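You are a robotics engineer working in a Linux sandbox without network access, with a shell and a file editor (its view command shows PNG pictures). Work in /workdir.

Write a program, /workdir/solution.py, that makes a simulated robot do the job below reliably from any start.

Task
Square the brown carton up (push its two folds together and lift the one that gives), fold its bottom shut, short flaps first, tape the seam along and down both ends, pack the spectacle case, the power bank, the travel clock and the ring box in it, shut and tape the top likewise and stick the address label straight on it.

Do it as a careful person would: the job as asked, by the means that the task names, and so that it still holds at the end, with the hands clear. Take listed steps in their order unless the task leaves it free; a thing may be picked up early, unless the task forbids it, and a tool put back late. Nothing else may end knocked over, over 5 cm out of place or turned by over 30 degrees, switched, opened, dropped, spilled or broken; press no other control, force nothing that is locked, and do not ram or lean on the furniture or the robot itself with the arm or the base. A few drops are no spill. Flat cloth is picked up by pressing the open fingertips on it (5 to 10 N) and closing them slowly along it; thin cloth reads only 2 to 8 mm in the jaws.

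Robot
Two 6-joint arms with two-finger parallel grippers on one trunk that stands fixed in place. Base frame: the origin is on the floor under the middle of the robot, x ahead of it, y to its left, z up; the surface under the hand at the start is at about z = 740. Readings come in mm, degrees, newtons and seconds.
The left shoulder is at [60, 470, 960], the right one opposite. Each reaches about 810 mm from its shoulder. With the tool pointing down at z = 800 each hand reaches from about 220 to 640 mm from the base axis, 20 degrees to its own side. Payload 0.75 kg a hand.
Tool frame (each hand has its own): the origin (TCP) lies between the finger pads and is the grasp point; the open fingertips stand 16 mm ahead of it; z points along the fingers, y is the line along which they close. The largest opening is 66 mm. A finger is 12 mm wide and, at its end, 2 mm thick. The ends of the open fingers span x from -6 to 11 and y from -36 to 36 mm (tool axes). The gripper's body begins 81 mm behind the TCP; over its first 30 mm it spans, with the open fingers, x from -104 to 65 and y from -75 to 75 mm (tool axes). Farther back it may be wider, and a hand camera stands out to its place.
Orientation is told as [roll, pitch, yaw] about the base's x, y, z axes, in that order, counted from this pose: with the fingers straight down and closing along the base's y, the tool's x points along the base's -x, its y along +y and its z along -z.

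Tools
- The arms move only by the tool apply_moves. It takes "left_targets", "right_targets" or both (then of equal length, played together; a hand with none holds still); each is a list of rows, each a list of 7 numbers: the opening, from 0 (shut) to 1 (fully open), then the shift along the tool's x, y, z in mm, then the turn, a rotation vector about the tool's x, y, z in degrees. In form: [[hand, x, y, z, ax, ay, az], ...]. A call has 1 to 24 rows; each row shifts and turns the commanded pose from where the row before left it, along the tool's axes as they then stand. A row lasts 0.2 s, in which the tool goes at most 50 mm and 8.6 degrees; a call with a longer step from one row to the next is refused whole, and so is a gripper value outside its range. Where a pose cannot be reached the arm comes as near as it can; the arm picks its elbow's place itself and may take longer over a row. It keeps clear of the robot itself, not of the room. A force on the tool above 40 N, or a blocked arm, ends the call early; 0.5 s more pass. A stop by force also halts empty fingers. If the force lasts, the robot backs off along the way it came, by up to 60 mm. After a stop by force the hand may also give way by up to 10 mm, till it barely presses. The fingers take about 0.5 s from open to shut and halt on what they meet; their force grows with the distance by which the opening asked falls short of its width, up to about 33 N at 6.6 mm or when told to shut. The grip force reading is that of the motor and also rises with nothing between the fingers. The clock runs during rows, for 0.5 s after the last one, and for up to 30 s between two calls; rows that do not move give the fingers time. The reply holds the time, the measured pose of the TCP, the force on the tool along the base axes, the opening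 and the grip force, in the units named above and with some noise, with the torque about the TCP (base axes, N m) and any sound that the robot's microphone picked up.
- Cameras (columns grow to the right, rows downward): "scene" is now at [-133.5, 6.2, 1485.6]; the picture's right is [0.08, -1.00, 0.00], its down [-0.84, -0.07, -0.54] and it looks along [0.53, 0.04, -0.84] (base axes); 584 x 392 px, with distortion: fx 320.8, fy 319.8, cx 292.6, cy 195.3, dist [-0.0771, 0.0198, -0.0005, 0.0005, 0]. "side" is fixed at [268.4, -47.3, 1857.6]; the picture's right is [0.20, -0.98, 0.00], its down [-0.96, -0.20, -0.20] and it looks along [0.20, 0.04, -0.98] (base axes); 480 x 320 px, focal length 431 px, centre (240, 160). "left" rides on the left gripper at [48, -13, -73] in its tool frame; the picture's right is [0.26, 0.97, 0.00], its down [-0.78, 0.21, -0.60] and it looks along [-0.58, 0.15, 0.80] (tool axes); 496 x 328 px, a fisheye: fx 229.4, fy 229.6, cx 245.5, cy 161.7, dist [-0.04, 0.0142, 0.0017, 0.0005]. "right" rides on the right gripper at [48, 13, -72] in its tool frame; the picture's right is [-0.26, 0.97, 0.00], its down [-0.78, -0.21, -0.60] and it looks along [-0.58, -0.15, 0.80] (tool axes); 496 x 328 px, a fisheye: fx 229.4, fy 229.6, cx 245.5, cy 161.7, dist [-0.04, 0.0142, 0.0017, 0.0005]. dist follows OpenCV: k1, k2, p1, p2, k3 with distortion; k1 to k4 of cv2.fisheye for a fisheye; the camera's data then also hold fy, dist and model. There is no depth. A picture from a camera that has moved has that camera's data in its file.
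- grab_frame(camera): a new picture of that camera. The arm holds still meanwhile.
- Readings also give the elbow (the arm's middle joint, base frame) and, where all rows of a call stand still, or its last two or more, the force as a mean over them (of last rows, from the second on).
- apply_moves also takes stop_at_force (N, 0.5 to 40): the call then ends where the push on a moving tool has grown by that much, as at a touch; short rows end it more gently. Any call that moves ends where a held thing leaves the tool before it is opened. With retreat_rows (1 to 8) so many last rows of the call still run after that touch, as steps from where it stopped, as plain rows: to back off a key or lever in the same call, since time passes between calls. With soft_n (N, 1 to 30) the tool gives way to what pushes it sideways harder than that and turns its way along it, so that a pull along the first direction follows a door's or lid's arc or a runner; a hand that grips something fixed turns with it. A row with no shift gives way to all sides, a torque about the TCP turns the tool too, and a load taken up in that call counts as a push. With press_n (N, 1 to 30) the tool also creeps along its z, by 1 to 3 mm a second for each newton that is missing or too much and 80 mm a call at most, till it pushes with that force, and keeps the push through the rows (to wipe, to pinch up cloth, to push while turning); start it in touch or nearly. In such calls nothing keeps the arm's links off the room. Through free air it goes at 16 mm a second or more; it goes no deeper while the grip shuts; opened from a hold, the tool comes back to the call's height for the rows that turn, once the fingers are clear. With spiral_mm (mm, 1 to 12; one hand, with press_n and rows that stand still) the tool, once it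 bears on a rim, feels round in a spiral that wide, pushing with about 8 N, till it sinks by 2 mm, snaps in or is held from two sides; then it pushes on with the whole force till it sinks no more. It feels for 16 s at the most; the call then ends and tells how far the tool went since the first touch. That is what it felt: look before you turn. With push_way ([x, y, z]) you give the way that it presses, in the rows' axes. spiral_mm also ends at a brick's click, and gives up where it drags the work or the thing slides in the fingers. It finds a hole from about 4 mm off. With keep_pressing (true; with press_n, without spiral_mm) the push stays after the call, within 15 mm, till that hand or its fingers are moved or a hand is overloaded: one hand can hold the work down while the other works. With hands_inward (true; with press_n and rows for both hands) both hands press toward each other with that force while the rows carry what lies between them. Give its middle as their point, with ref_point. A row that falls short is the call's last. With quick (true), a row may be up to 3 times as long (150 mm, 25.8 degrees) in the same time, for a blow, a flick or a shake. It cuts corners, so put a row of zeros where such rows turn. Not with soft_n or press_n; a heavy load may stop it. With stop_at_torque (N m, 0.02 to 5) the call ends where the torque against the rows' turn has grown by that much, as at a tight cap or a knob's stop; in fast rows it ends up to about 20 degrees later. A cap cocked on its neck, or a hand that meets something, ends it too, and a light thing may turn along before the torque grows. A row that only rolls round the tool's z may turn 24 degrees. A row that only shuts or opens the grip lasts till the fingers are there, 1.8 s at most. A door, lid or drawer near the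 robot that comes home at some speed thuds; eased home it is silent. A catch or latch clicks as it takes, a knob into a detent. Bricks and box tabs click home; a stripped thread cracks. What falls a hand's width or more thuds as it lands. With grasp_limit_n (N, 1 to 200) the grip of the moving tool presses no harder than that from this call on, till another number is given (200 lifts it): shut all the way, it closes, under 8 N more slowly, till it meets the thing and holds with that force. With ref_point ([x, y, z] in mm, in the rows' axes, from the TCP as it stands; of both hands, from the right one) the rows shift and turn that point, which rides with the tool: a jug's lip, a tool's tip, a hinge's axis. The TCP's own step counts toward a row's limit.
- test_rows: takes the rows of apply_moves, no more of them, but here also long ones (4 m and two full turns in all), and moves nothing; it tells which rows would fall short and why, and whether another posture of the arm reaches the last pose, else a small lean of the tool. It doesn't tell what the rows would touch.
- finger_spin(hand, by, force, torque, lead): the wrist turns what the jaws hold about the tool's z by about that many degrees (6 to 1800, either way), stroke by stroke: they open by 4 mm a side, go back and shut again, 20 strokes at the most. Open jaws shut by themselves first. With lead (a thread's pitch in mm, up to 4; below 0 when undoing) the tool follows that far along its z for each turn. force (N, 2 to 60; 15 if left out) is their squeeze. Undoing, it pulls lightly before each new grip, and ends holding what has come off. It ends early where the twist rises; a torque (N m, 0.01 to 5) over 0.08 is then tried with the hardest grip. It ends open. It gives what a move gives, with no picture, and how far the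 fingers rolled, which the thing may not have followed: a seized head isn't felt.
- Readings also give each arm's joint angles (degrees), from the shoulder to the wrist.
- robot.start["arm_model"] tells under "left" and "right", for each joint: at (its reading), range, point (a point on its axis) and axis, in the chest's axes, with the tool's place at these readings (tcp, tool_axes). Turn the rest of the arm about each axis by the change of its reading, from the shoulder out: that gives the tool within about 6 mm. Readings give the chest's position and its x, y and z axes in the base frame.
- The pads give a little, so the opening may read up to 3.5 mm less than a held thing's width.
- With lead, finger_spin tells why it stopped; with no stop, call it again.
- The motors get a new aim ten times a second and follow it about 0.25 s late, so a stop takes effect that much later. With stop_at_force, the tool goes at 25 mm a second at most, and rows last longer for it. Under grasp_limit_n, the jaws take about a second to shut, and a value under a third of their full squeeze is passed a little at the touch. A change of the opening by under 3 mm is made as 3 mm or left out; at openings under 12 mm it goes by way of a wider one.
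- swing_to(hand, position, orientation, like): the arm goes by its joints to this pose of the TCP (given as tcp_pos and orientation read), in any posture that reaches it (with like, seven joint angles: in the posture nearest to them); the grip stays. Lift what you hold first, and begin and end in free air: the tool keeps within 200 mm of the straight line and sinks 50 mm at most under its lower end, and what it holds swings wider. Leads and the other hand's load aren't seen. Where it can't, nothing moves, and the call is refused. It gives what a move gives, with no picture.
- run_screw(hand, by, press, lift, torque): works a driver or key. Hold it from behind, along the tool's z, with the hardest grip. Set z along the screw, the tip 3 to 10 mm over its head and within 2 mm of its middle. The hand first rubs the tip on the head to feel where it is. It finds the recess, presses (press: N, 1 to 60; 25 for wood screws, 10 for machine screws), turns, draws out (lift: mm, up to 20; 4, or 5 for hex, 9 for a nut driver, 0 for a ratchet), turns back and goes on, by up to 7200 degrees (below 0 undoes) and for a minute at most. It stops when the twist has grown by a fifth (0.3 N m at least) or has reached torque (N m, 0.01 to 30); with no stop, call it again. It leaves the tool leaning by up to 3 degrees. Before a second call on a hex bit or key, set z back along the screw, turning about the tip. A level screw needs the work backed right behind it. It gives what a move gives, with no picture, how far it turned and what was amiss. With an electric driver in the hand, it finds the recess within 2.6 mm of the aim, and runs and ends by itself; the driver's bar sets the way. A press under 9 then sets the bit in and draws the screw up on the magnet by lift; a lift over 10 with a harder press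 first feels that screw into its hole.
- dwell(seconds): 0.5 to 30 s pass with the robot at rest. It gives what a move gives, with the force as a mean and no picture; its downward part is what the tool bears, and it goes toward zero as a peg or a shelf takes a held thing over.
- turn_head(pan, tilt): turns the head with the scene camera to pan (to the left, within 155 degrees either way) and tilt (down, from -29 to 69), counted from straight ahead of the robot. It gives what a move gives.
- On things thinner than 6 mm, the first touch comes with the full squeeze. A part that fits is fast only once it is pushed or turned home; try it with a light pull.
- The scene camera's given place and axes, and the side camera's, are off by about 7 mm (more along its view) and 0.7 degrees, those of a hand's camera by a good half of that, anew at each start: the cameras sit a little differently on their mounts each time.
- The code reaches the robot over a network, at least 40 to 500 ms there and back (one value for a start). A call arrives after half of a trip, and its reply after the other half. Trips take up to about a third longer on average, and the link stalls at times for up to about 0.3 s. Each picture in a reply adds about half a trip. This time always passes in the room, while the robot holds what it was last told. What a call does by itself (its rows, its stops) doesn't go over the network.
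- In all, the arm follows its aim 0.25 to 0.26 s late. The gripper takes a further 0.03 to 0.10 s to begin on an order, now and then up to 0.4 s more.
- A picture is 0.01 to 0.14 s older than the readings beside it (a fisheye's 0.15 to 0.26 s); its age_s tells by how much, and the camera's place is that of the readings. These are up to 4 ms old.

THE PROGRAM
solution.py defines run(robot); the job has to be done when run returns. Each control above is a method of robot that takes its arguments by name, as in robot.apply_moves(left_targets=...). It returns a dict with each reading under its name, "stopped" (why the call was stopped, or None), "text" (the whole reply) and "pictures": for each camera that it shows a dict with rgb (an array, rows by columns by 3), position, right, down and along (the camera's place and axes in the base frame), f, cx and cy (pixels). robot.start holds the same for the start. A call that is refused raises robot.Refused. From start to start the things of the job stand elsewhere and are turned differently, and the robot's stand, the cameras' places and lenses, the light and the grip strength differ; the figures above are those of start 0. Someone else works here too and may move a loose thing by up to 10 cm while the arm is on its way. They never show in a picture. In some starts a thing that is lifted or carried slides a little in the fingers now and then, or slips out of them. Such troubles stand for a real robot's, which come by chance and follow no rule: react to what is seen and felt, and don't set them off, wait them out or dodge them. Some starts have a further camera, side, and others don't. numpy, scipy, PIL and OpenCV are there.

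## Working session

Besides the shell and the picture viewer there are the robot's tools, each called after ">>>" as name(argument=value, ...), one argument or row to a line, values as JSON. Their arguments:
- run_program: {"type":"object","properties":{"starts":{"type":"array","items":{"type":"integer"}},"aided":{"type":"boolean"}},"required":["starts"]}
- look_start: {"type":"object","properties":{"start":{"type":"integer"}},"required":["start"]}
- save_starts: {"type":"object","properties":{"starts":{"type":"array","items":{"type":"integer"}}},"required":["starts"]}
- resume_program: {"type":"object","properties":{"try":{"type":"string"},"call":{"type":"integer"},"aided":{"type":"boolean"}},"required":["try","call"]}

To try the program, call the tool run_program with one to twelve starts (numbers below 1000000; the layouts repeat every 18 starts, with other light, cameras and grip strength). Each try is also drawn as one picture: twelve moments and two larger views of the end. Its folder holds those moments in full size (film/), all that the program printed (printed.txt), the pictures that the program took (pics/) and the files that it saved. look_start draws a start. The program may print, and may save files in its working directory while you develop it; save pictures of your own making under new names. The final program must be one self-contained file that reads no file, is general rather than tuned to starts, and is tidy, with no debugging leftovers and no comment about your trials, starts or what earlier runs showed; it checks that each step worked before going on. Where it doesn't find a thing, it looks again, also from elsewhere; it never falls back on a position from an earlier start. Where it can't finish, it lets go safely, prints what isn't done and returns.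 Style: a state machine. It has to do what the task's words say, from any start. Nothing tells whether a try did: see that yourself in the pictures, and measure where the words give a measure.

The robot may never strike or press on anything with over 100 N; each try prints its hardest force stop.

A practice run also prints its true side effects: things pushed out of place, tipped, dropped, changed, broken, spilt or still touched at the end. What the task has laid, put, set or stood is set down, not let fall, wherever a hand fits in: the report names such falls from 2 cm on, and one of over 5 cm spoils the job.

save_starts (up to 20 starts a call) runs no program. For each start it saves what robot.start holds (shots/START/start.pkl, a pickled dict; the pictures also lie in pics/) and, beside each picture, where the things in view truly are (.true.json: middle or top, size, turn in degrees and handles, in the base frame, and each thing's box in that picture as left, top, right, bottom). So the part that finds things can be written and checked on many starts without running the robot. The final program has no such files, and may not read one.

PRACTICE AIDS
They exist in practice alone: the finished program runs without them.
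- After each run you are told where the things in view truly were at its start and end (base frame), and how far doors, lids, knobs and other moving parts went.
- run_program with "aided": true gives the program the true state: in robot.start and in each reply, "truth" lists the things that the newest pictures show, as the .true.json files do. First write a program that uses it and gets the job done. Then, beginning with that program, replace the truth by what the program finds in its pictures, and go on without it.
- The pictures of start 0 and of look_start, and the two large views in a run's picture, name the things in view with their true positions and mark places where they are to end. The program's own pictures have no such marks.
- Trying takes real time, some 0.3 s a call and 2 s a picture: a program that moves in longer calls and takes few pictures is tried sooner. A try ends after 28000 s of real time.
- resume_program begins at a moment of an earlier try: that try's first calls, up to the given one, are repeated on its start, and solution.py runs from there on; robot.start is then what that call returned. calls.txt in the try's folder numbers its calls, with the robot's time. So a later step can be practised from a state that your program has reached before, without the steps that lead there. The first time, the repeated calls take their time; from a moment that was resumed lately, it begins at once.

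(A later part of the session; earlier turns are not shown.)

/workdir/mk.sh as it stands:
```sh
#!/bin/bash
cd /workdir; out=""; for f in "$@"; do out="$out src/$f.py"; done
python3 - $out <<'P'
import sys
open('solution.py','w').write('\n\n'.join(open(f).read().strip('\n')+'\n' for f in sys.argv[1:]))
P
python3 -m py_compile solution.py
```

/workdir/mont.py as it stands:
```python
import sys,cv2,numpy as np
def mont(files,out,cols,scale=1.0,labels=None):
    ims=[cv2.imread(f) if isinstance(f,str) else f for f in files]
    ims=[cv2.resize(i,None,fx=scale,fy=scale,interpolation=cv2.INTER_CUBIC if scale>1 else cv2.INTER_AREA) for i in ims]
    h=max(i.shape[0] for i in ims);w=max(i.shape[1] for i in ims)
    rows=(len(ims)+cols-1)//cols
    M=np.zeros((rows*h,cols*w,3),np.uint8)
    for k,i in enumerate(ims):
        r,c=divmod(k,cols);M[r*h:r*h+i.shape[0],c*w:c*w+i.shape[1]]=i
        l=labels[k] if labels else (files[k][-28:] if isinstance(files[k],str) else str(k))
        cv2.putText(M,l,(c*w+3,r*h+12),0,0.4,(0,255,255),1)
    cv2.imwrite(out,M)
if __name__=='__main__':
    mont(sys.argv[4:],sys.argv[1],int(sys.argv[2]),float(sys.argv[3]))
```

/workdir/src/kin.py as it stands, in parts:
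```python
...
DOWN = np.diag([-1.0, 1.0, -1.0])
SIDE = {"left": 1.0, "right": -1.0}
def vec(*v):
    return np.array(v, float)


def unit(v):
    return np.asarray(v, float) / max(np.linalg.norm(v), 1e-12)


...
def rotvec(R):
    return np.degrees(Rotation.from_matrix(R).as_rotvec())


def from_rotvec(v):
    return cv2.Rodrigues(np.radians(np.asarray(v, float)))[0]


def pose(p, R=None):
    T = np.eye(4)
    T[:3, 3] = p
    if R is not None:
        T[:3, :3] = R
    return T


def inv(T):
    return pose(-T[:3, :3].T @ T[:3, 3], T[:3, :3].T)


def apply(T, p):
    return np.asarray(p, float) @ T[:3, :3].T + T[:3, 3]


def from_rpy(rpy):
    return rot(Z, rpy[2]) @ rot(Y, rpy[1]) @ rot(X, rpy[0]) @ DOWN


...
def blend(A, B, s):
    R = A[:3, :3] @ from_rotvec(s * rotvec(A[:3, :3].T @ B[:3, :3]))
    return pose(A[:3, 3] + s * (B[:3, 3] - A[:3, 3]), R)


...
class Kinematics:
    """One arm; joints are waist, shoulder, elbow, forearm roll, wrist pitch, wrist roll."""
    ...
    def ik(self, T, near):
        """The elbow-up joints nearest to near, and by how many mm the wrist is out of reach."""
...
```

View /workdir/v/a.png

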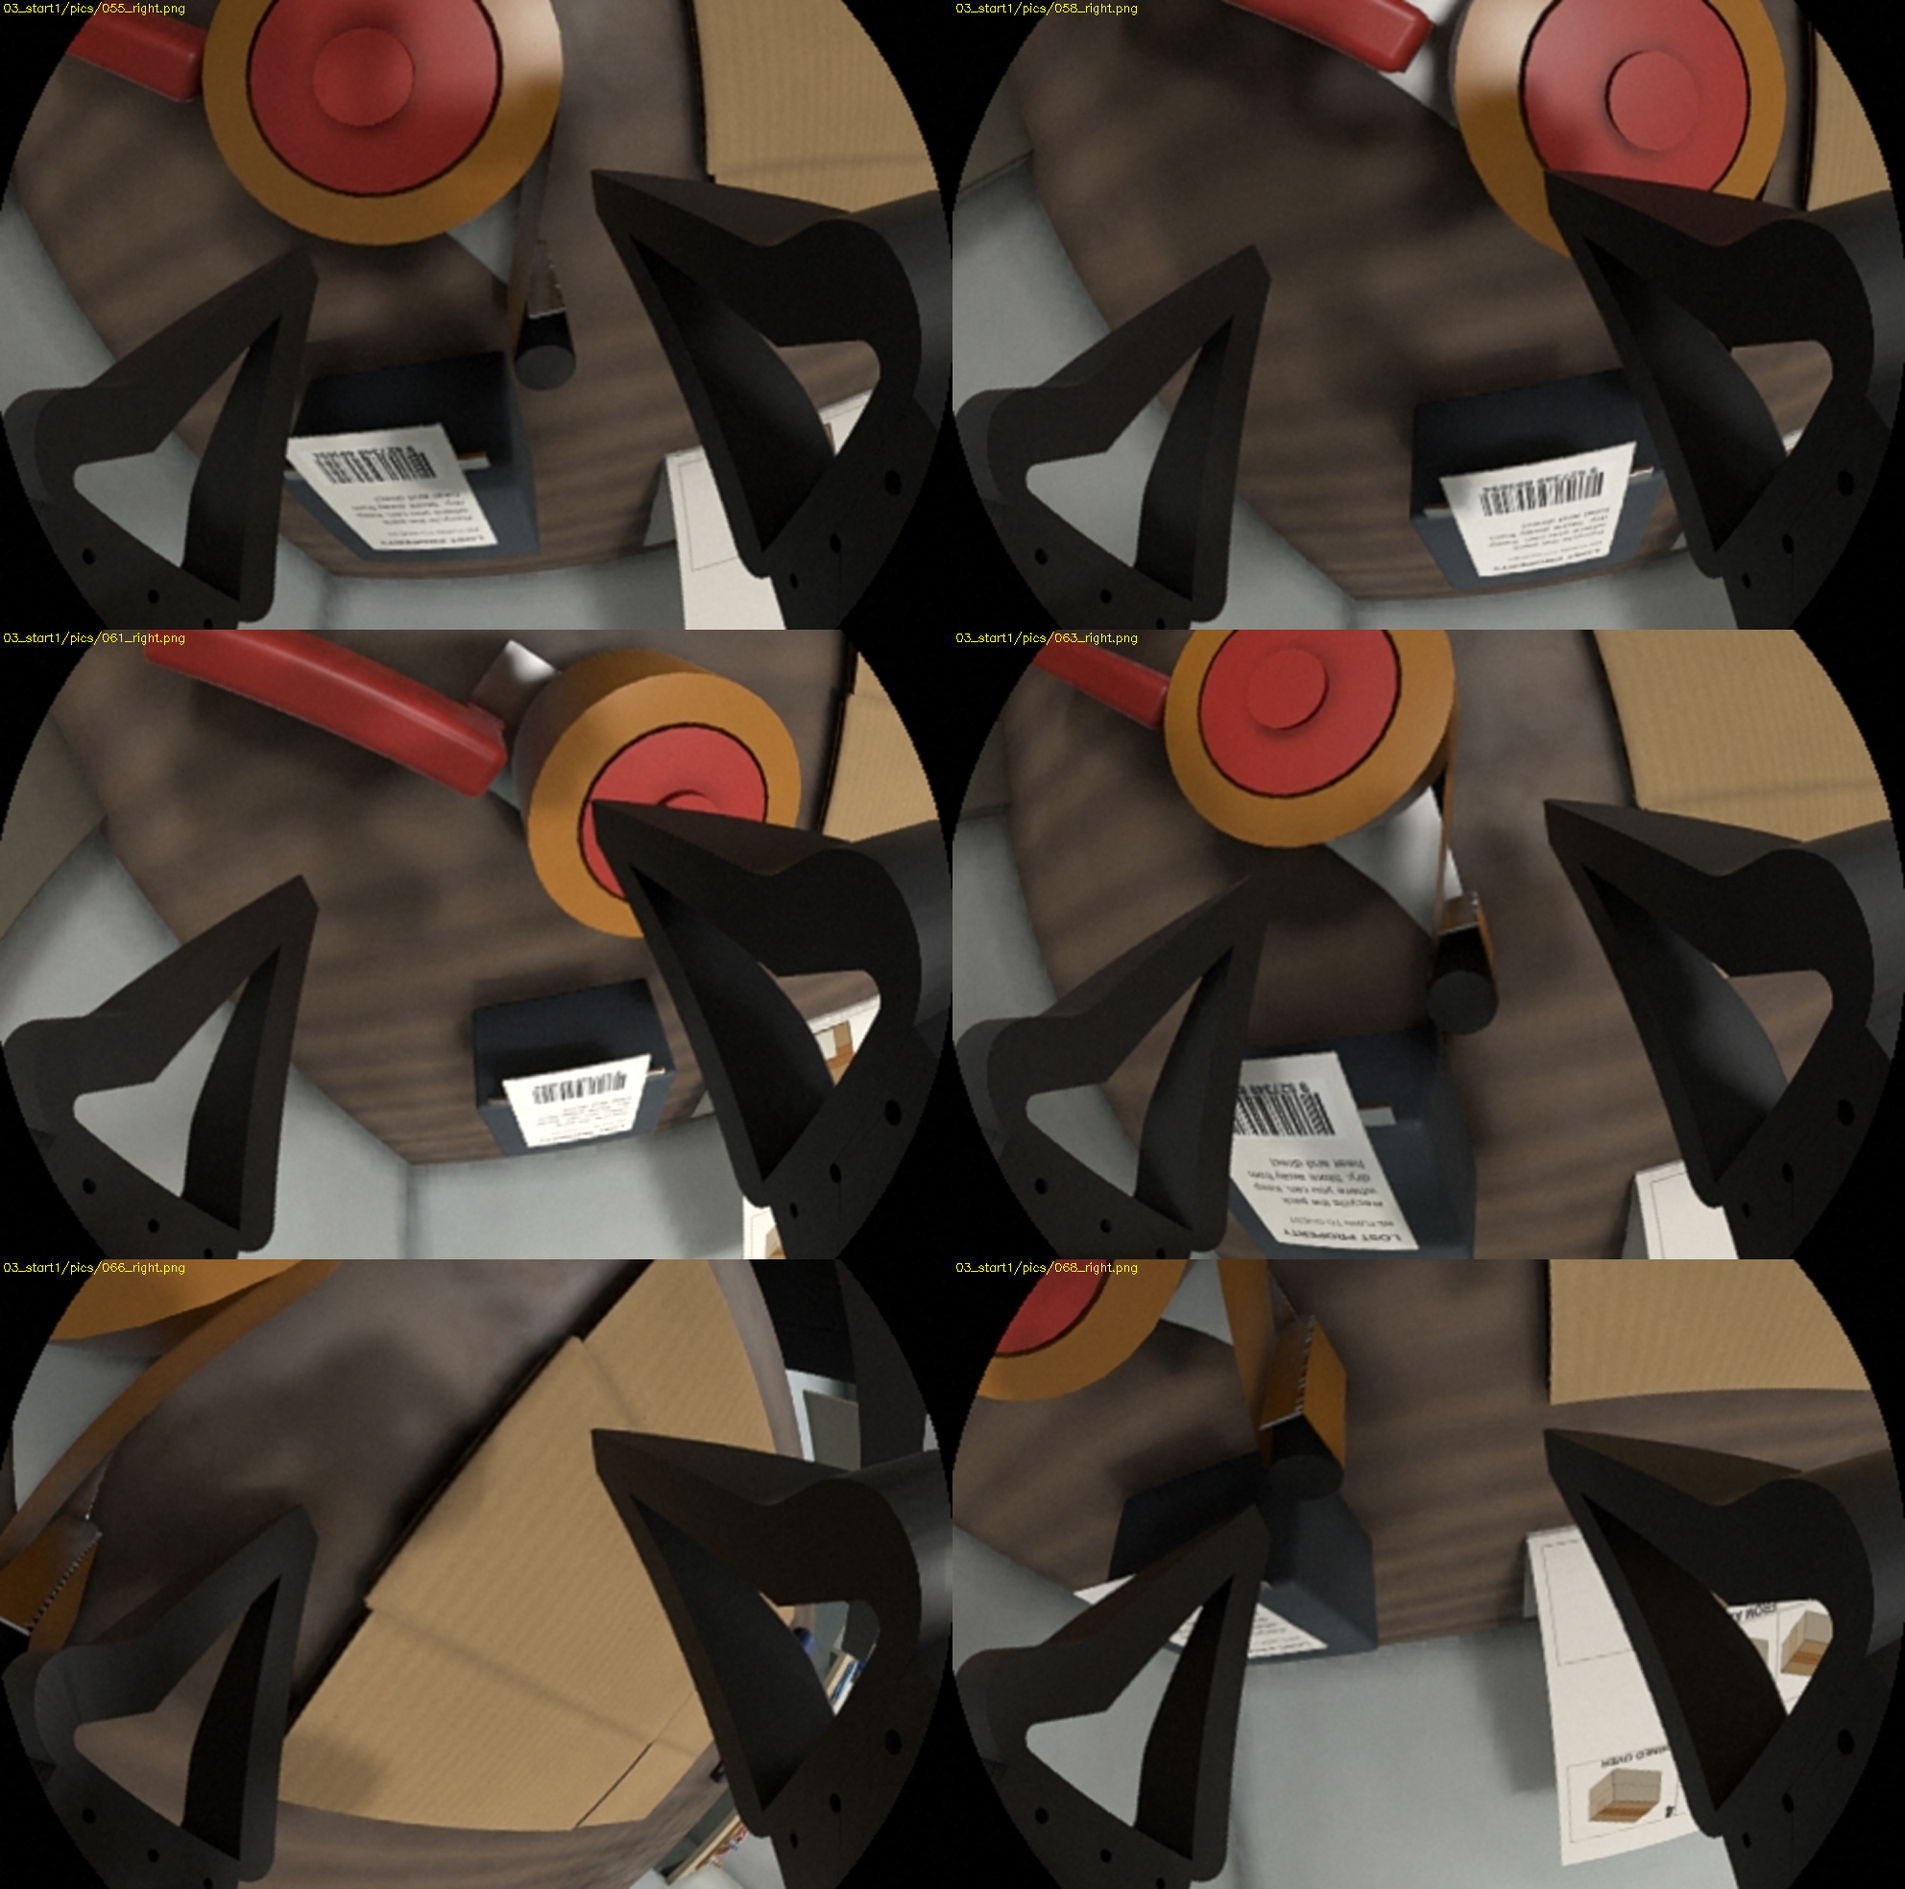

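View /workdir/v/b.png

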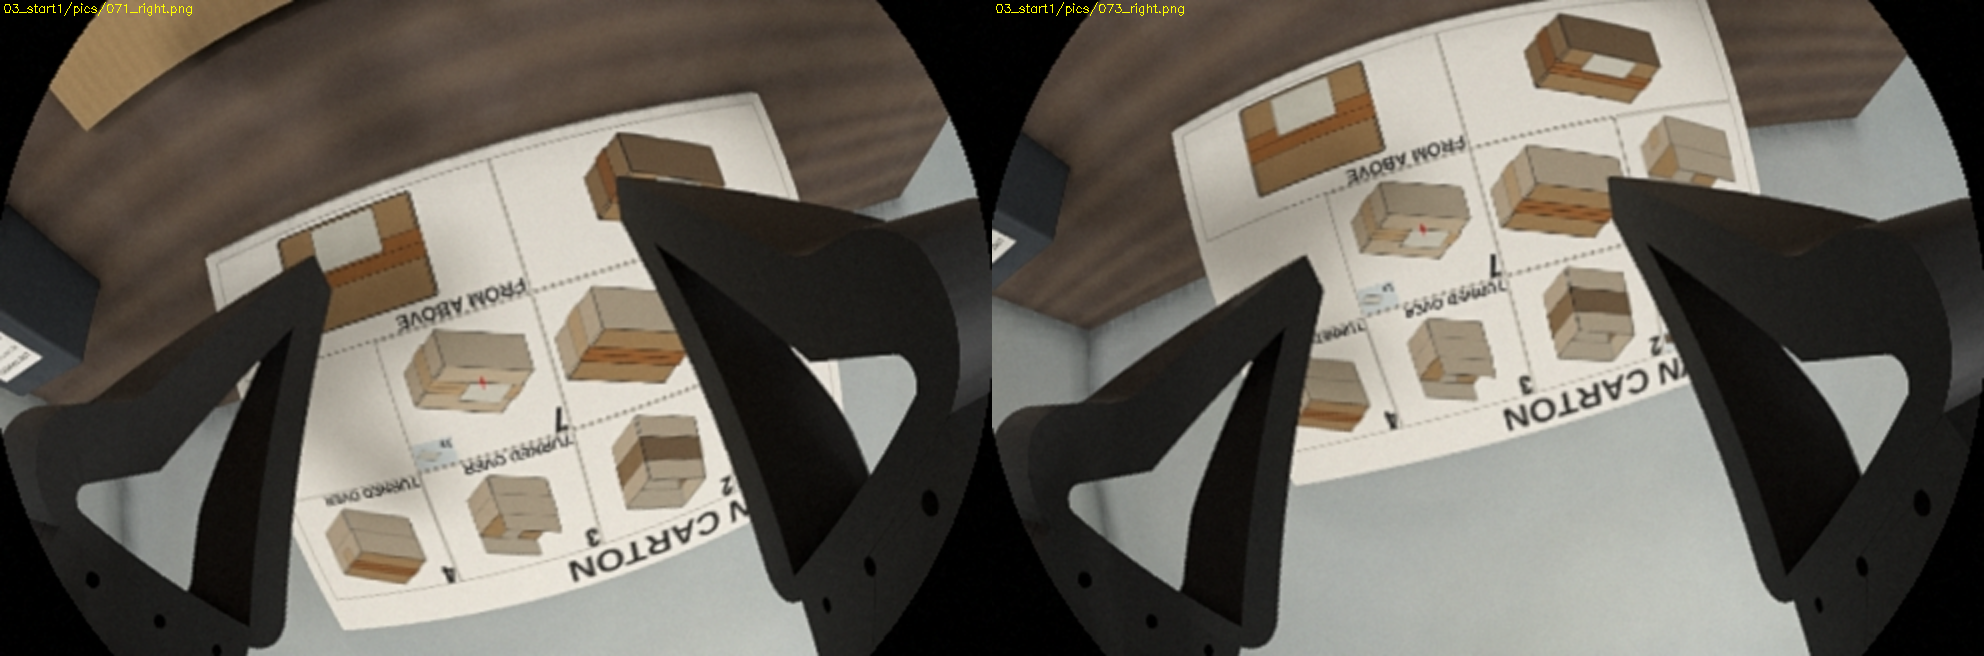

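```bash
cd /workdir; cat > src/cam.py <<'E'
class Picture:
    """A camera picture with its lens and its place in the base frame."""

    def __init__(self, data):
        self.rgb = np.asarray(data["rgb"])
        axes = np.column_stack([data["right"], data["down"], data["along"]])
        u, _, v = np.linalg.svd(axes)
        self.T = pose(data["position"], u @ v)
        self.focal = vec(data["f"], data.get("fy", data["f"]))
        self.centre = vec(data["cx"], data["cy"])
        self.dist = np.asarray(data.get("dist", np.zeros(5)), float)
        self.fisheye = data.get("model") == "fisheye"
        self.size = vec(self.rgb.shape[1], self.rgb.shape[0])

    def project(self, points, T=None):
        c = apply(inv(self.T if T is None else T), np.atleast_2d(points))
        k = self.dist
        if self.fisheye:
            r = np.maximum(np.hypot(c[..., 0], c[..., 1]), 1e-9)
            t = np.minimum(np.arctan2(r, c[..., 2]), 1.8)
            t2 = t * t
            xy = c[..., :2] * (t * (1 + t2 * (k[0] + t2 * (k[1] + t2 * (k[2] + t2 * k[3])))) / r)[..., None]
        else:
            x, y = np.moveaxis(np.clip(c[..., :2] / np.maximum(c[..., 2:], 1e-3), -3, 3), -1, 0)
            r2 = x * x + y * y
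            g = 1 + r2 * (k[0] + r2 * (k[1] + r2 * k[4]))
            xy = np.stack([x * g + 2 * k[2] * x * y + k[3] * (r2 + 2 * x * x),
                           y * g + k[2] * (r2 + 2 * y * y) + 2 * k[3] * x * y], -1)
        return xy * self.focal + self.centre

    def rays(self, pixels):
        xy = ((np.atleast_2d(pixels) - self.centre) / self.focal).astype(float)
        if self.fisheye:
            d = np.maximum(np.linalg.norm(xy, axis=1), 1e-9)
            t, k = d.copy(), self.dist
            for _ in range(8):
                t2 = t * t
                t = d / (1 + t2 * (k[0] + t2 * (k[1] + t2 * (k[2] + t2 * k[3]))))
            c = np.column_stack([xy * (np.sin(t) / d)[:, None], np.cos(t)])
        else:
            xy = cv2.undistortPoints(xy[:, None], np.eye(3), self.dist)[:, 0]
            c = np.column_stack([xy, np.ones(len(xy))])
            c /= np.linalg.norm(c, axis=1)[:, None]
        return c @ self.T[:3, :3].T

    def on_level(self, pixels, z):
        d = self.rays(pixels)
        return self.T[:3, 3] + d * ((z - self.T[2, 3]) / np.minimum(d[:, 2], -1e-3))[:, None]
E
cat > src/e2.py <<'E'
import pickle
def run(robot):
    rng=np.random.default_rng(0)
    r=robot.start
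    K={h:Kinematics(h) for h in SIDE}
    def meas(r,h): return pose(r[h+'_tcp_pos'],from_rpy(r[h+'_orientation']))
    cmd={h:pose(r[h+'_tcp_pos'],DOWN) for h in SIDE}
    log=[];pics=[]
    def strip(r): return {k:v for k,v in r.items() if k not in('pictures','text')}
    def go(**tg):
        n=1
        for h,T in tg.items():
            n=max(n,int(np.ceil(np.linalg.norm(T[:3,3]-cmd[h][:3,3])/25)),int(np.ceil(np.linalg.norm(rotvec(cmd[h][:3,:3].T@T[:3,:3]))/6)))
        rows={}
        for h,T in tg.items():
            A=cmd[h];L=[]
            for i in range(1,n+1):
                B=blend(A,T,i/n);D=inv(cmd[h])@B;cmd[h]=B
                L.append([1.0,*map(float,D[:3,3]),*map(float,rotvec(D[:3,:3]))])
            rows[h+'_targets']=L+[[1.0,0,0,0,0,0,0]]*3
        n+=3
        for i in range(0,n,24):
            r=robot.apply_moves(**{k:v[i:i+24] for k,v in rows.items()})
            if r['stopped']: print(r['stopped'])
        log.append(({h:cmd[h].copy() for h in SIDE},strip(r)))
        return r
    log.append(({h:cmd[h].copy() for h in SIDE},strip(r)))
    for h in SIDE:
        s=SIDE[h];o='left' if s<0 else 'right'
        go(**{o:pose(vec(350,-400*s,1000),DOWN),h:pose(vec(350,250*s,1000),DOWN)})
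        n=0
        while n<16:
            p=vec(rng.uniform(330,560),s*rng.uniform(-50,250),rng.uniform(860,1020))
            R=from_rpy([-s*rng.uniform(-10,35),rng.uniform(-15,25),rng.uniform(-70,70)])
            T=pose(p,R);q,short=K[h].ik(T,vec(30,0,90,0,70,30))
            if short>0 or q[2]<35 or q[4]<15 or q[4]>120 or abs(q[3])>90: continue
            c=apply(T,vec(48,-13*s,-72));d=R@vec(-.58,.15*s,.8)
            if np.dot(unit(vec(445,-40,750)-c),d)<0.75: continue
            r=go(**{h:T});n+=1
            g=robot.grab_frame(camera=h)
            pics.append((h,strip(r),g['pictures'][h]))
    pickle.dump(log,open('log.pkl','wb'))
    pickle.dump(pics,open('pics.pkl','wb'))
E
./mk.sh kin e2
```

```text
(no output)
```

>>> run_program(
  starts=[1,7,10],
)

```text
start 1: the program ran to its end; ended at 144 s after 66 calls; force stops 0; side effects: none; picture: runs/004_start1/film.png
truly, at the start (base frame, mm): brown carton middle [445.0, 45.0, 742.0], turned -90.0 degrees; spectacle case middle [370.0, 235.0, 757.0], turned -2.0 degrees; brown carton inside top [400.0, 45.0, 828.0], turned -90.0 degrees; power bank middle [486.0, 354.0, 751.0], turned -85.0 degrees; travel clock middle [381.0, 326.0, 753.0], turned 92.0 degrees; ring box middle [322.0, 421.0, 757.0], turned 148.0 degrees; address label middle [605.0, -410.0, 815.0], turned -90.0 degrees; brown carton front bottom flap middle [351.0, 45.0, 742.0], turned to 0.0 degrees (shut 90.0, open 0.0); brown carton back bottom flap middle [351.0, -125.0, 752.0], turned to 0.0 degrees (shut 90.0, open 0.0); brown carton left bottom flap middle [355.0, 80.0, 749.0], turned to 0.0 degrees (shut 90.0, open 0.0); brown carton back wall middle [445.0, -125.0, 752.0], turned to 178.0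 degrees (shut 90.0, open 0.0); brown carton left wall middle [445.0, 80.0, 749.0], turned to 2.0 degrees (shut 90.0, open 0.0); brown carton front top flap middle [539.0, 45.0, 742.0], turned to 0.0 degrees (shut 90.0, open 0.0); brown carton left top flap middle [535.0, 80.0, 749.0], turned to 0.0 degrees (shut 90.0, open 0.0); brown carton back top flap middle [539.0, -125.0, 752.0], turned to 0.0 degrees (shut 90.0, open 0.0); red tape gun middle [411.0, -396.0, 769.0], turned 45.0 degrees
truly, at the end (base frame, mm): brown carton middle [445.0, 45.0, 742.0], turned -90.0 degrees; spectacle case middle [370.0, 235.0, 757.0], turned -2.0 degrees; brown carton inside top [400.0, 45.0, 828.0], turned -90.0 degrees; power bank middle [486.0, 354.0, 751.0], turned -85.0 degrees; travel clock middle [381.0, 326.0, 753.0], turned 92.0 degrees; ring box middle [322.0, 421.0, 757.0], turned 148.0 degrees; address label middle [605.0, -410.0, 815.0], turned -90.0 degrees; brown carton back wall middle [445.0, -125.0, 752.0], turned to 178.0 degrees (shut 90.0, open 0.0); brown carton back bottom flap middle [351.0, -125.0, 752.0], turned to 0.0 degrees (shut 90.0, open 0.0); brown carton back top flap middle [539.0, -125.0, 752.0], turned to 0.0 degrees (shut 90.0, open 0.0); red tape gun middle [411.0, -396.0, 769.0], turned 45.0 degrees; brown carton front bottom flap middle [351.0, 45.0, 742.0], turned to 0.0 degrees (shut 90.0, open 0.0); brown carton front top flap middle [539.0, 45.0, 742.0], turned to 0.0 degrees (shut 90.0, open 0.0); brown carton left wall middle [445.0, 80.0, 749.0], turned to 2.0 degrees (shut 90.0, open 0.0); brown carton left bottom flap middle [355.0, 80.0, 749.0], turned to 0.0 degrees (shut 90.0, open 0.0); brown carton left top flap middle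 [535.0, 80.0, 749.0], turned to 0.0 degrees (shut 90.0, open 0.0)
truly, parts that move: brown carton front bottom flap turns from 90 (shut) to 0 (open) degrees: 0 at the start, 0 to 0 on the way, 0 at the end; brown carton back bottom flap turns from 90 (shut) to 0 (open) degrees: 0 at the start, 0 to 0 on the way, 0 at the end; brown carton left bottom flap turns from 90 (shut) to 0 (open) degrees: 0 at the start, 0 to 0 on the way, 0 at the end; brown carton back wall turns from 90 (shut) to 0 (open) degrees: 178 at the start, 178 to 178 on the way, 178 at the end; brown carton left wall turns from 90 (shut) to 0 (open) degrees: 2 at the start, 2 to 2 on the way, 2 at the end; brown carton front top flap turns from 90 (shut) to 0 (open) degrees: 0 at the start, 0 to 0 on the way, 0 at the end; brown carton left top flap turns from 90 (shut) to 0 (open) degrees: 0 at the start, 0 to 0 on the way, 0 at the end; brown carton back top flap turns from 90 (shut) to 0 (open) degrees: 0 at the start, 0 to 0 on the way, 0 at the end

start 7: the program ran to its end; ended at 120 s after 66 calls; force stops 0; side effects: none; picture: runs/004_start7/film.png
truly, at the start (base frame, mm): brown carton middle [445.0, 45.0, 742.0], turned -90.0 degrees; spectacle case middle [370.0, 235.0, 757.0], turned -2.0 degrees; brown carton inside top [400.0, 45.0, 828.0], turned -90.0 degrees; power bank middle [552.0, 326.0, 751.0], turned 63.0 degrees; travel clock middle [378.0, 314.0, 753.0], turned -169.0 degrees; ring box middle [449.0, 408.0, 757.0], turned -55.0 degrees; address label middle [605.0, -410.0, 815.0], turned -90.0 degrees; brown carton back bottom flap middle [351.0, -125.0, 752.0], turned to 0.0 degrees (shut 90.0, open 0.0); brown carton back wall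 middle [445.0, -125.0, 752.0], turned to 178.0 degrees (shut 90.0, open 0.0); brown carton front bottom flap middle [351.0, 45.0, 742.0], turned to 0.0 degrees (shut 90.0, open 0.0); brown carton left bottom flap middle [355.0, 80.0, 749.0], turned to 0.0 degrees (shut 90.0, open 0.0); brown carton left wall middle [445.0, 80.0, 749.0], turned to 2.0 degrees (shut 90.0, open 0.0); brown carton back top flap middle [539.0, -125.0, 752.0], turned to 0.0 degrees (shut 90.0, open 0.0); brown carton left top flap middle [535.0, 80.0, 749.0], turned to 0.0 degrees (shut 90.0, open 0.0); brown carton front top flap middle [539.0, 45.0, 742.0], turned to 0.0 degrees (shut 90.0, open 0.0); red tape gun middle [411.0, -396.0, 769.0], turned 45.0 degrees
truly, at the end (base frame, mm): brown carton middle [445.0, 45.0, 742.0], turned -90.0 degrees; spectacle case middle [370.0, 235.0, 757.0], turned -2.0 degrees; brown carton inside top [400.0, 45.0, 828.0], turned -90.0 degrees; power bank middle [552.0, 326.0, 751.0], turned 63.0 degrees; travel clock middle [378.0, 314.0, 753.0], turned -169.0 degrees; ring box middle [449.0, 408.0, 757.0], turned -55.0 degrees; address label middle [605.0, -410.0, 815.0], turned -90.0 degrees; brown carton back wall middle [445.0, -125.0, 752.0], turned to 178.0 degrees (shut 90.0, open 0.0); brown carton back bottom flap middle [351.0, -125.0, 752.0], turned to 0.0 degrees (shut 90.0, open 0.0); brown carton back top flap middle [539.0, -125.0, 752.0], turned to 0.0 degrees (shut 90.0, open 0.0); red tape gun middle [411.0, -396.0, 769.0], turned 45.0 degrees; brown carton front bottom flap middle [351.0, 45.0, 742.0], turned to 0.0 degrees (shut 90.0, open 0.0); brown carton front top flap middle [539.0, 45.0, 742.0], turned to 0.0 degrees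 (shut 90.0, open 0.0); brown carton left wall middle [445.0, 80.0, 749.0], turned to 2.0 degrees (shut 90.0, open 0.0); brown carton left bottom flap middle [355.0, 80.0, 749.0], turned to 0.0 degrees (shut 90.0, open 0.0); brown carton left top flap middle [535.0, 80.0, 749.0], turned to 0.0 degrees (shut 90.0, open 0.0)
truly, parts that move: brown carton back bottom flap turns from 90 (shut) to 0 (open) degrees: 0 at the start, 0 to 0 on the way, 0 at the end; brown carton back wall turns from 90 (shut) to 0 (open) degrees: 178 at the start, 178 to 178 on the way, 178 at the end; brown carton front bottom flap turns from 90 (shut) to 0 (open) degrees: 0 at the start, 0 to 0 on the way, 0 at the end; brown carton left bottom flap turns from 90 (shut) to 0 (open) degrees: 0 at the start, 0 to 0 on the way, 0 at the end; brown carton left wall turns from 90 (shut) to 0 (open) degrees: 2 at the start, 2 to 2 on the way, 2 at the end; brown carton back top flap turns from 90 (shut) to 0 (open) degrees: 0 at the start, 0 to 0 on the way, 0 at the end; brown carton left top flap turns from 90 (shut) to 0 (open) degrees: 0 at the start, 0 to 0 on the way, 0 at the end; brown carton front top flap turns from 90 (shut) to 0 (open) degrees: 0 at the start, 0 to 0 on the way, 0 at the end

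start 10: the program ran to its end; ended at 121 s after 66 calls; force stops 0; side effects: none; picture: runs/004_start10/film.png
truly, at the start (base frame, mm): brown carton middle [445.0, 45.0, 742.0], turned -90.0 degrees; spectacle case middle [487.0, 369.0, 757.0], turned -67.0 degrees; brown carton inside top [400.0, 45.0, 828.0], turned -90.0 degrees; power bank middle [599.0, 281.0, 751.0], turned -61.0 degrees; travel clock middle [296.0, 381.0, 753.0], turned -83.0 degrees; ring box middle [384.0, 406.0, 757.0], turned -53.0 degrees; address label middle [605.0, -410.0, 815.0], turned -90.0 degrees; brown carton front bottom flap middle [351.0, 45.0, 742.0], turned to 0.0 degrees (shut 90.0, open 0.0); brown carton back bottom flap middle [351.0, -125.0, 752.0], turned to 0.0 degrees (shut 90.0, open 0.0); brown carton left bottom flap middle [355.0, 80.0, 749.0], turned to 0.0 degrees (shut 90.0, open 0.0); brown carton left wall middle [445.0, 80.0, 749.0], turned to 2.0 degrees (shut 90.0, open 0.0); brown carton back wall middle [445.0, -125.0, 752.0], turned to 178.0 degrees (shut 90.0, open 0.0); brown carton front top flap middle [539.0, 45.0, 742.0], turned to 0.0 degrees (shut 90.0, open 0.0); brown carton left top flap middle [535.0, 80.0, 749.0], turned to 0.0 degrees (shut 90.0, open 0.0); brown carton back top flap middle [539.0, -125.0, 752.0], turned to 0.0 degrees (shut 90.0, open 0.0); red tape gun middle [411.0, -396.0, 769.0], turned 45.0 degrees
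truly, at the end (base frame, mm): brown carton middle [445.0, 45.0, 742.0], turned -90.0 degrees; spectacle case middle [487.0, 369.0, 757.0], turned -67.0 degrees; brown carton inside top [400.0, 45.0, 828.0], turned -90.0 degrees; power bank middle [599.0, 281.0, 751.0], turned -61.0 degrees; travel clock middle [296.0, 381.0, 753.0], turned -83.0 degrees; ring box middle [384.0, 406.0, 757.0], turned -53.0 degrees; address label middle [605.0, -410.0, 815.0], turned -90.0 degrees; brown carton back wall middle [445.0, -125.0, 752.0], turned to 178.0 degrees (shut 90.0, open 0.0); brown carton back bottom flap middle [351.0, -125.0, 752.0], turned to 0.0 degrees (shut 90.0, open 0.0); brown carton back top flap middle [539.0, -125.0, 752.0], turned to 0.0 degrees (shut 90.0, open 0.0); red tape gun middle [411.0, -396.0, 769.0], turned 45.0 degrees; brown carton front bottom flap middle [351.0, 45.0, 742.0], turned to 0.0 degrees (shut 90.0, open 0.0); brown carton front top flap middle [539.0, 45.0, 742.0], turned to 0.0 degrees (shut 90.0, open 0.0); brown carton left wall middle [445.0, 80.0, 749.0], turned to 2.0 degrees (shut 90.0, open 0.0); brown carton left bottom flap middle [355.0, 80.0, 749.0], turned to 0.0 degrees (shut 90.0, open 0.0); brown carton left top flap middle [535.0, 80.0, 749.0], turned to 0.0 degrees (shut 90.0, open 0.0)
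truly, parts that move: brown carton front bottom flap turns from 90 (shut) to 0 (open) degrees: 0 at the start, 0 to 0 on the way, 0 at the end; brown carton back bottom flap turns from 90 (shut) to 0 (open) degrees: 0 at the start, 0 to 0 on the way, 0 at the end; brown carton left bottom flap turns from 90 (shut) to 0 (open) degrees: 0 at the start, 0 to 0 on the way, 0 at the end; brown carton left wall turns from 90 (shut) to 0 (open) degrees: 2 at the start, 2 to 2 on the way, 2 at the end; brown carton back wall turns from 90 (shut) to 0 (open) degrees: 178 at the start, 178 to 178 on the way, 178 at the end; brown carton front top flap turns from 90 (shut) to 0 (open) degrees: 0 at the start, 0 to 0 on the way, 0 at the end; brown carton left top flap turns from 90 (shut) to 0 (open) degrees: 0 at the start, 0 to 0 on the way, 0 at the end; brown carton back top flap turns from 90 (shut) to 0 (open) degrees: 0 at the start, 0 to 0 on the way, 0 at the end
```

```bash
cd /workdir; cat > dev.py <<'E'
import sys,pickle,json,glob
def load(*names):
    for n in names: exec(compile(open(f'/workdir/src/{n}.py').read(),f'/workdir/src/{n}.py','exec'),globals())
load('kin','cam')
from mont import mont
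np.set_printoptions(precision=2,suppress=True,linewidth=220)
def loadpic(f):
    d=json.load(open(f.replace('.png','.json')));d['rgb']=cv2.imread(f)[:,:,::-1].copy();return d
def draw(im,P,pts,col,T=None,s=1,closed=True):
    pts=np.asarray(pts,float);n=len(pts)
    for i in range(n if closed else n-1):
        uv=P.project(np.linspace(pts[i],pts[(i+1)%n],12),T)
        cv2.polylines(im,[np.round(((uv+.5)*s-.5)*16).clip(-1e6,1e6).astype(np.int32)],False,col,1,cv2.LINE_AA,4)
E
cat > an2.py <<'E'
from dev import *
from scipy.ndimage import map_coordinates
OUT=[(309,-245,754),(581,-245,754),(581,-5,754),(577,-5,752),(577,165,748),(313,165,748),(313,-5,752),(309,-5,754)]
def fit(P):
    im=P.rgb.astype(float);g=cv2.GaussianBlur(im[...,0]-im[...,2],(0,0),0.8)
    segs=[((309,-243,754),(581,-243,754)),((581,-243,754),(581,-7,754)),((581,0,743),(581,163,743)),((577,165,748),(313,165,748)),((309,163,741),(309,0,741)),((309,-7,752),(309,-243,752))]
    pts=[];nrm=[]
    for a,b in segs:
        a=vec(*a);b=vec(*b);n=np.cross(Z,unit(b-a))
        for s in np.linspace(.05,.95,25): pts.append(a+s*(b-a));nrm.append(n)
    pts=np.array(pts);nrm=np.array(nrm);T=P.T.copy()
    dark=cv2.dilate((im.max(2)<45).astype(np.uint8),np.ones((3,3)))
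    dark=cv2.dilate(cv2.morphologyEx(dark,cv2.MORPH_OPEN,np.ones((9,9))),np.ones((5,5))).astype(float)
    for R in (30,15,8,4,3):
        uv=P.project(pts,T);tg=P.project(pts+np.cross(nrm,Z),T)-uv;tg/=np.linalg.norm(tg,axis=1)[:,None];n=tg[:,::-1]*[1,-1]
        n*=np.sign(((P.project(pts+nrm,T)-uv)*n).sum(1))[:,None]
        o=np.arange(-R,R+.01,.25);S=uv[:,None]+o[None,:,None]*n[:,None]
        v=map_coordinates(g,[S[...,1],S[...,0]],order=1,mode='nearest');d=v[:,8:]-v[:,:-8];k=d.argmax(1)
        e=uv+o[k+4][:,None]*n;ok=(d.max(1)>12)&(e>3).all(1)&(e<P.size-4).all(1)&(map_coordinates(dark,[e[:,1],e[:,0]],order=0)==0)
        f=lambda x:np.r_[((P.project(pts[ok],P.T@pose(x[:3],from_rotvec(x[3:])))-e[ok])*n[ok]).sum(1),x[:3]/60,x[3:]/20]
        r=least_squares(f,np.zeros(6),loss='soft_l1',f_scale=R/8);T=P.T@pose(r.x[:3],from_rotvec(r.x[3:]))
    return T,ok.sum(),np.median(abs(r.fun)),(pts[ok],e[ok],n[ok])
if __name__=='__main__':
  for run in sys.argv[1:]:
    pics=pickle.load(open(f'runs/{run}/pics.pkl','rb'));ims=[];out=[]
    for h,r,d in pics:
        P=Picture(d);T,n,res,obs=fit(P);D=T@inv(P.T)
        tcp=vec(*r[h+'_tcp_pos']);R=from_rpy(r[h+'_orientation'])
        print(h[0],np.delete(r[h+'_joint angles'],2),'dTCP',(apply(D,tcp)-tcp).round(1),'drot',rotvec(D[:3,:3]).round(1),'tool',(R.T@rotvec(D[:3,:3])).round(1),n,round(res,2))
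        im=P.rgb[:,:,::-1].copy();draw(im,P,OUT,(0,0,255));draw(im,P,OUT,(0,255,0),T);ims.append(im);out.append((h,r,d,obs,res))
    mont(ims[::2],'v/a.png',4,1);pickle.dump(out,open(f'runs/{run}/obs.pkl','wb'))
E
python3 an2.py 004_start1
```

```text
l [35.5 29.2 62.8 29.4 67.6 53.4] dTCP [-3.8  6.5  6.7] drot [-0.9 -0.4 -0.6] tool [0.8 0.4 0.7] 105 0.22
l [30.7 27.7 63.4  6.9 98.   6.8] dTCP [9.8 0.9 7.7] drot [-0.2  2.6 -0.1] tool [1.3 2.3 0.1] 114 0.24
l [42.2 29.6 78.  14.7 44.4 49.7] dTCP [13.9 -1.5 12.1] drot [-0.5  4.8 -0.2] tool [-0.9  4.2 -2.1] 64 0.24
l [ 45.5  23.7  75.8  -5.1 101.9 -16. ] dTCP [-59.4 -16.2 -91.9] drot [  1.1 -18.6   2.8] tool [-14.6  -8.1  -8.7] 77 0.73
l [51.3 40.8 65.   1.2 59.  74. ] dTCP [-5.8 11.   5.2] drot [-1.8 -0.6 -1. ] tool [2.  0.4 0.8] 85 0.49
l [ 24.5  11.7  92.1  24.9  88.4 -14.7] dTCP [ 89.9 -33.   30.2] drot [-0.3 16.6 -0.7] tool [10.1 12.5 -4.4] 87 0.28
l [ 53.   18.7  85.4 -12.2  87.4 -14.3] dTCP [-4.6  4.9  1.1] drot [-1.   0.4 -0.1] tool [ 0.7 -0.8  0.1] 89 0.3
l [43.  29.5 57.7 14.  87.2  5.7] dTCP [2.8 4.4 8.1] drot [-0.6  1.5 -0.2] tool [ 1.4  0.9 -0.2] 104 0.23
l [57.6 22.7 98.2 -4.1 40.1 87.7] dTCP [-9.3  1.7  4.8] drot [-0.9 -0.6  0.4] tool [ 1.  -0.2 -0.4] 65 0.34
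l [47.7 24.1 97.1 20.1 39.2 17.3] dTCP [-1.6  7.7  4.5] drot [-1.6  0.9 -0.2] tool [ 1.8  0.4 -0.3] 100 0.27
l [ 20.   33.2  82.   29.1  70.3 -15.7] dTCP [13.  -2.4  4.4] drot [-0.1  4.1 -0.4] tool [ 1.8  3.5 -1.3] 79 0.25
l [ 50.1  36.4  57.3  -5.2  86.3 -19.3] dTCP [-8.5  3.5  4.1] drot [-0.5 -0.3  0.1] tool [-0.1 -0.5 -0.2] 99 0.23
l [ 38.1  30.7  72.3   3.7 102.1 -18.2] dTCP [-67.3 -22.  -85.7] drot [  2.1 -21.5   4.1] tool [-16.4 -11.6  -9. ] 68 0.59
l [37.9 55.5 35.4 19.1 84.6 12.6] dTCP [ -9.7 -10.4  17.6] drot [2.3 0.3 1.5] tool [-2.   0.6 -1.8] 61 0.33
l [43.6 31.7 68.7 30.2 78.2  1.2] dTCP [1.4 5.6 8.5] drot [-0.8  1.1 -0.2] tool [ 1.3  0.4 -0. ] 116 0.25
l [ 34.5  40.8  51.9   7.8  78.5 -34.1] dTCP [ 73.9   0.9 -72.8] drot [-0.7 21.8 -1.3] tool [20.2  7.7 -3.1] 69 0.41
r [ 41.7   2.6 108.2   1.7  43.7  59. ] dTCP [ 8.5  0.5 -2.1] drot [-1.4 -1.5  2. ] tool [ 0.4 -1.  -2.7] 85 0.46
r [37.3 49.2 52.  22.7 83.6 80.6] dTCP [  0.8  -1.9 -10.7] drot [-2.6 -3.1  0.9] tool [-0.1 -4.1 -0.9] 66 0.2
r [23.1 25.4 80.3 31.9 56.1 59.7] dTCP [ 4.5 -2.3 -8.6] drot [-1.9 -0.9  1. ] tool [ 1.  -1.4 -1.6] 70 0.18
r [35.1 27.4 65.2 30.9 98.9 31.7] dTCP [17.2  3.9 -6.4] drot [-2.4  1.1  0.5] tool [2.1 1.2 1. ] 107 0.25
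r [27.8 35.2 73.6 19.5 70.2  5.4] dTCP [-4.5 15.4  6.5] drot [-4.2 -1.  -0.4] tool [4.3 0.  0.6] 53 0.25
r [35.4 34.4 57.7  9.2 78.8 64.5] dTCP [11.4 -0.9 -7. ] drot [-2.4 -0.9  0.2] tool [ 1.6 -1.9 -0.5] 75 0.16
r [ 41.2  37.   53.9   6.7 112.1  18.5] dTCP [16.7  7.2 -3.6] drot [-2.6  0.9  0.1] tool [1.9 1.9 0.6] 104 0.25
r [28.3 37.6 51.4  9.2 97.1 20.1] dTCP [ 26.6 -33.4 -70.2] drot [ 8.2 -2.3 -1.5] tool [-7.9 -3.6 -0.1] 50 0.65
r [35.5 40.4 67.9 21.3 40.7 91.8] dTCP [  4.4 -11.6 -15.5] drot [-1.9 -2.4  1. ] tool [-0.9 -1.8 -2.5] 47 0.15
r [45.3  6.3 96.5 -0.7 69.7 76.6] dTCP [15.6 -2.6 -0.6] drot [-1.6 -0.8  1.3] tool [ 1.  -1.3 -1.6] 76 0.43
r [41.  35.9 59.   8.9 93.7 16.6] dTCP [17.6  8.6 -4.4] drot [-2.5  1.3  0.6] tool [ 1.8  2.2 -0. ] 96 0.26
r [43.6 35.2 60.9  4.8 70.2 69.8] dTCP [ 6.6 -4.4 -3.7] drot [-1.1 -2.1  1.1] tool [ 0.  -2.1 -1.7] 83 0.25
r [ 39.3  46.4  37.4   3.2 106.8 -27.2] dTCP [-9.2  6.4 -6.3] drot [-1.9 -3.   0. ] tool [3.5 0.5 0.5] 90 0.23
r [ 21.8  22.5 106.   47.1  49.9  30.3] dTCP [ -5.9   0.1 -12.3] drot [-1.7 -3.4  2.4] tool [ 0.6 -2.2 -3.9] 62 0.21
r [ 43.6  47.3  56.5  25.8 106.4 -13.4] dTCP [ -4.8 119.9  -5.4] drot [-23.1  -3.3   4.6] tool [13.8 15.7 11.2] 88 0.28
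r [39.1 25.4 78.9 -2.8 75.7 28.9] dTCP [-150.3  -22.9  -54.9] drot [  3.6 -30.3   6.6] tool [  2.  -30.7  -5.4] 57 0.31
```

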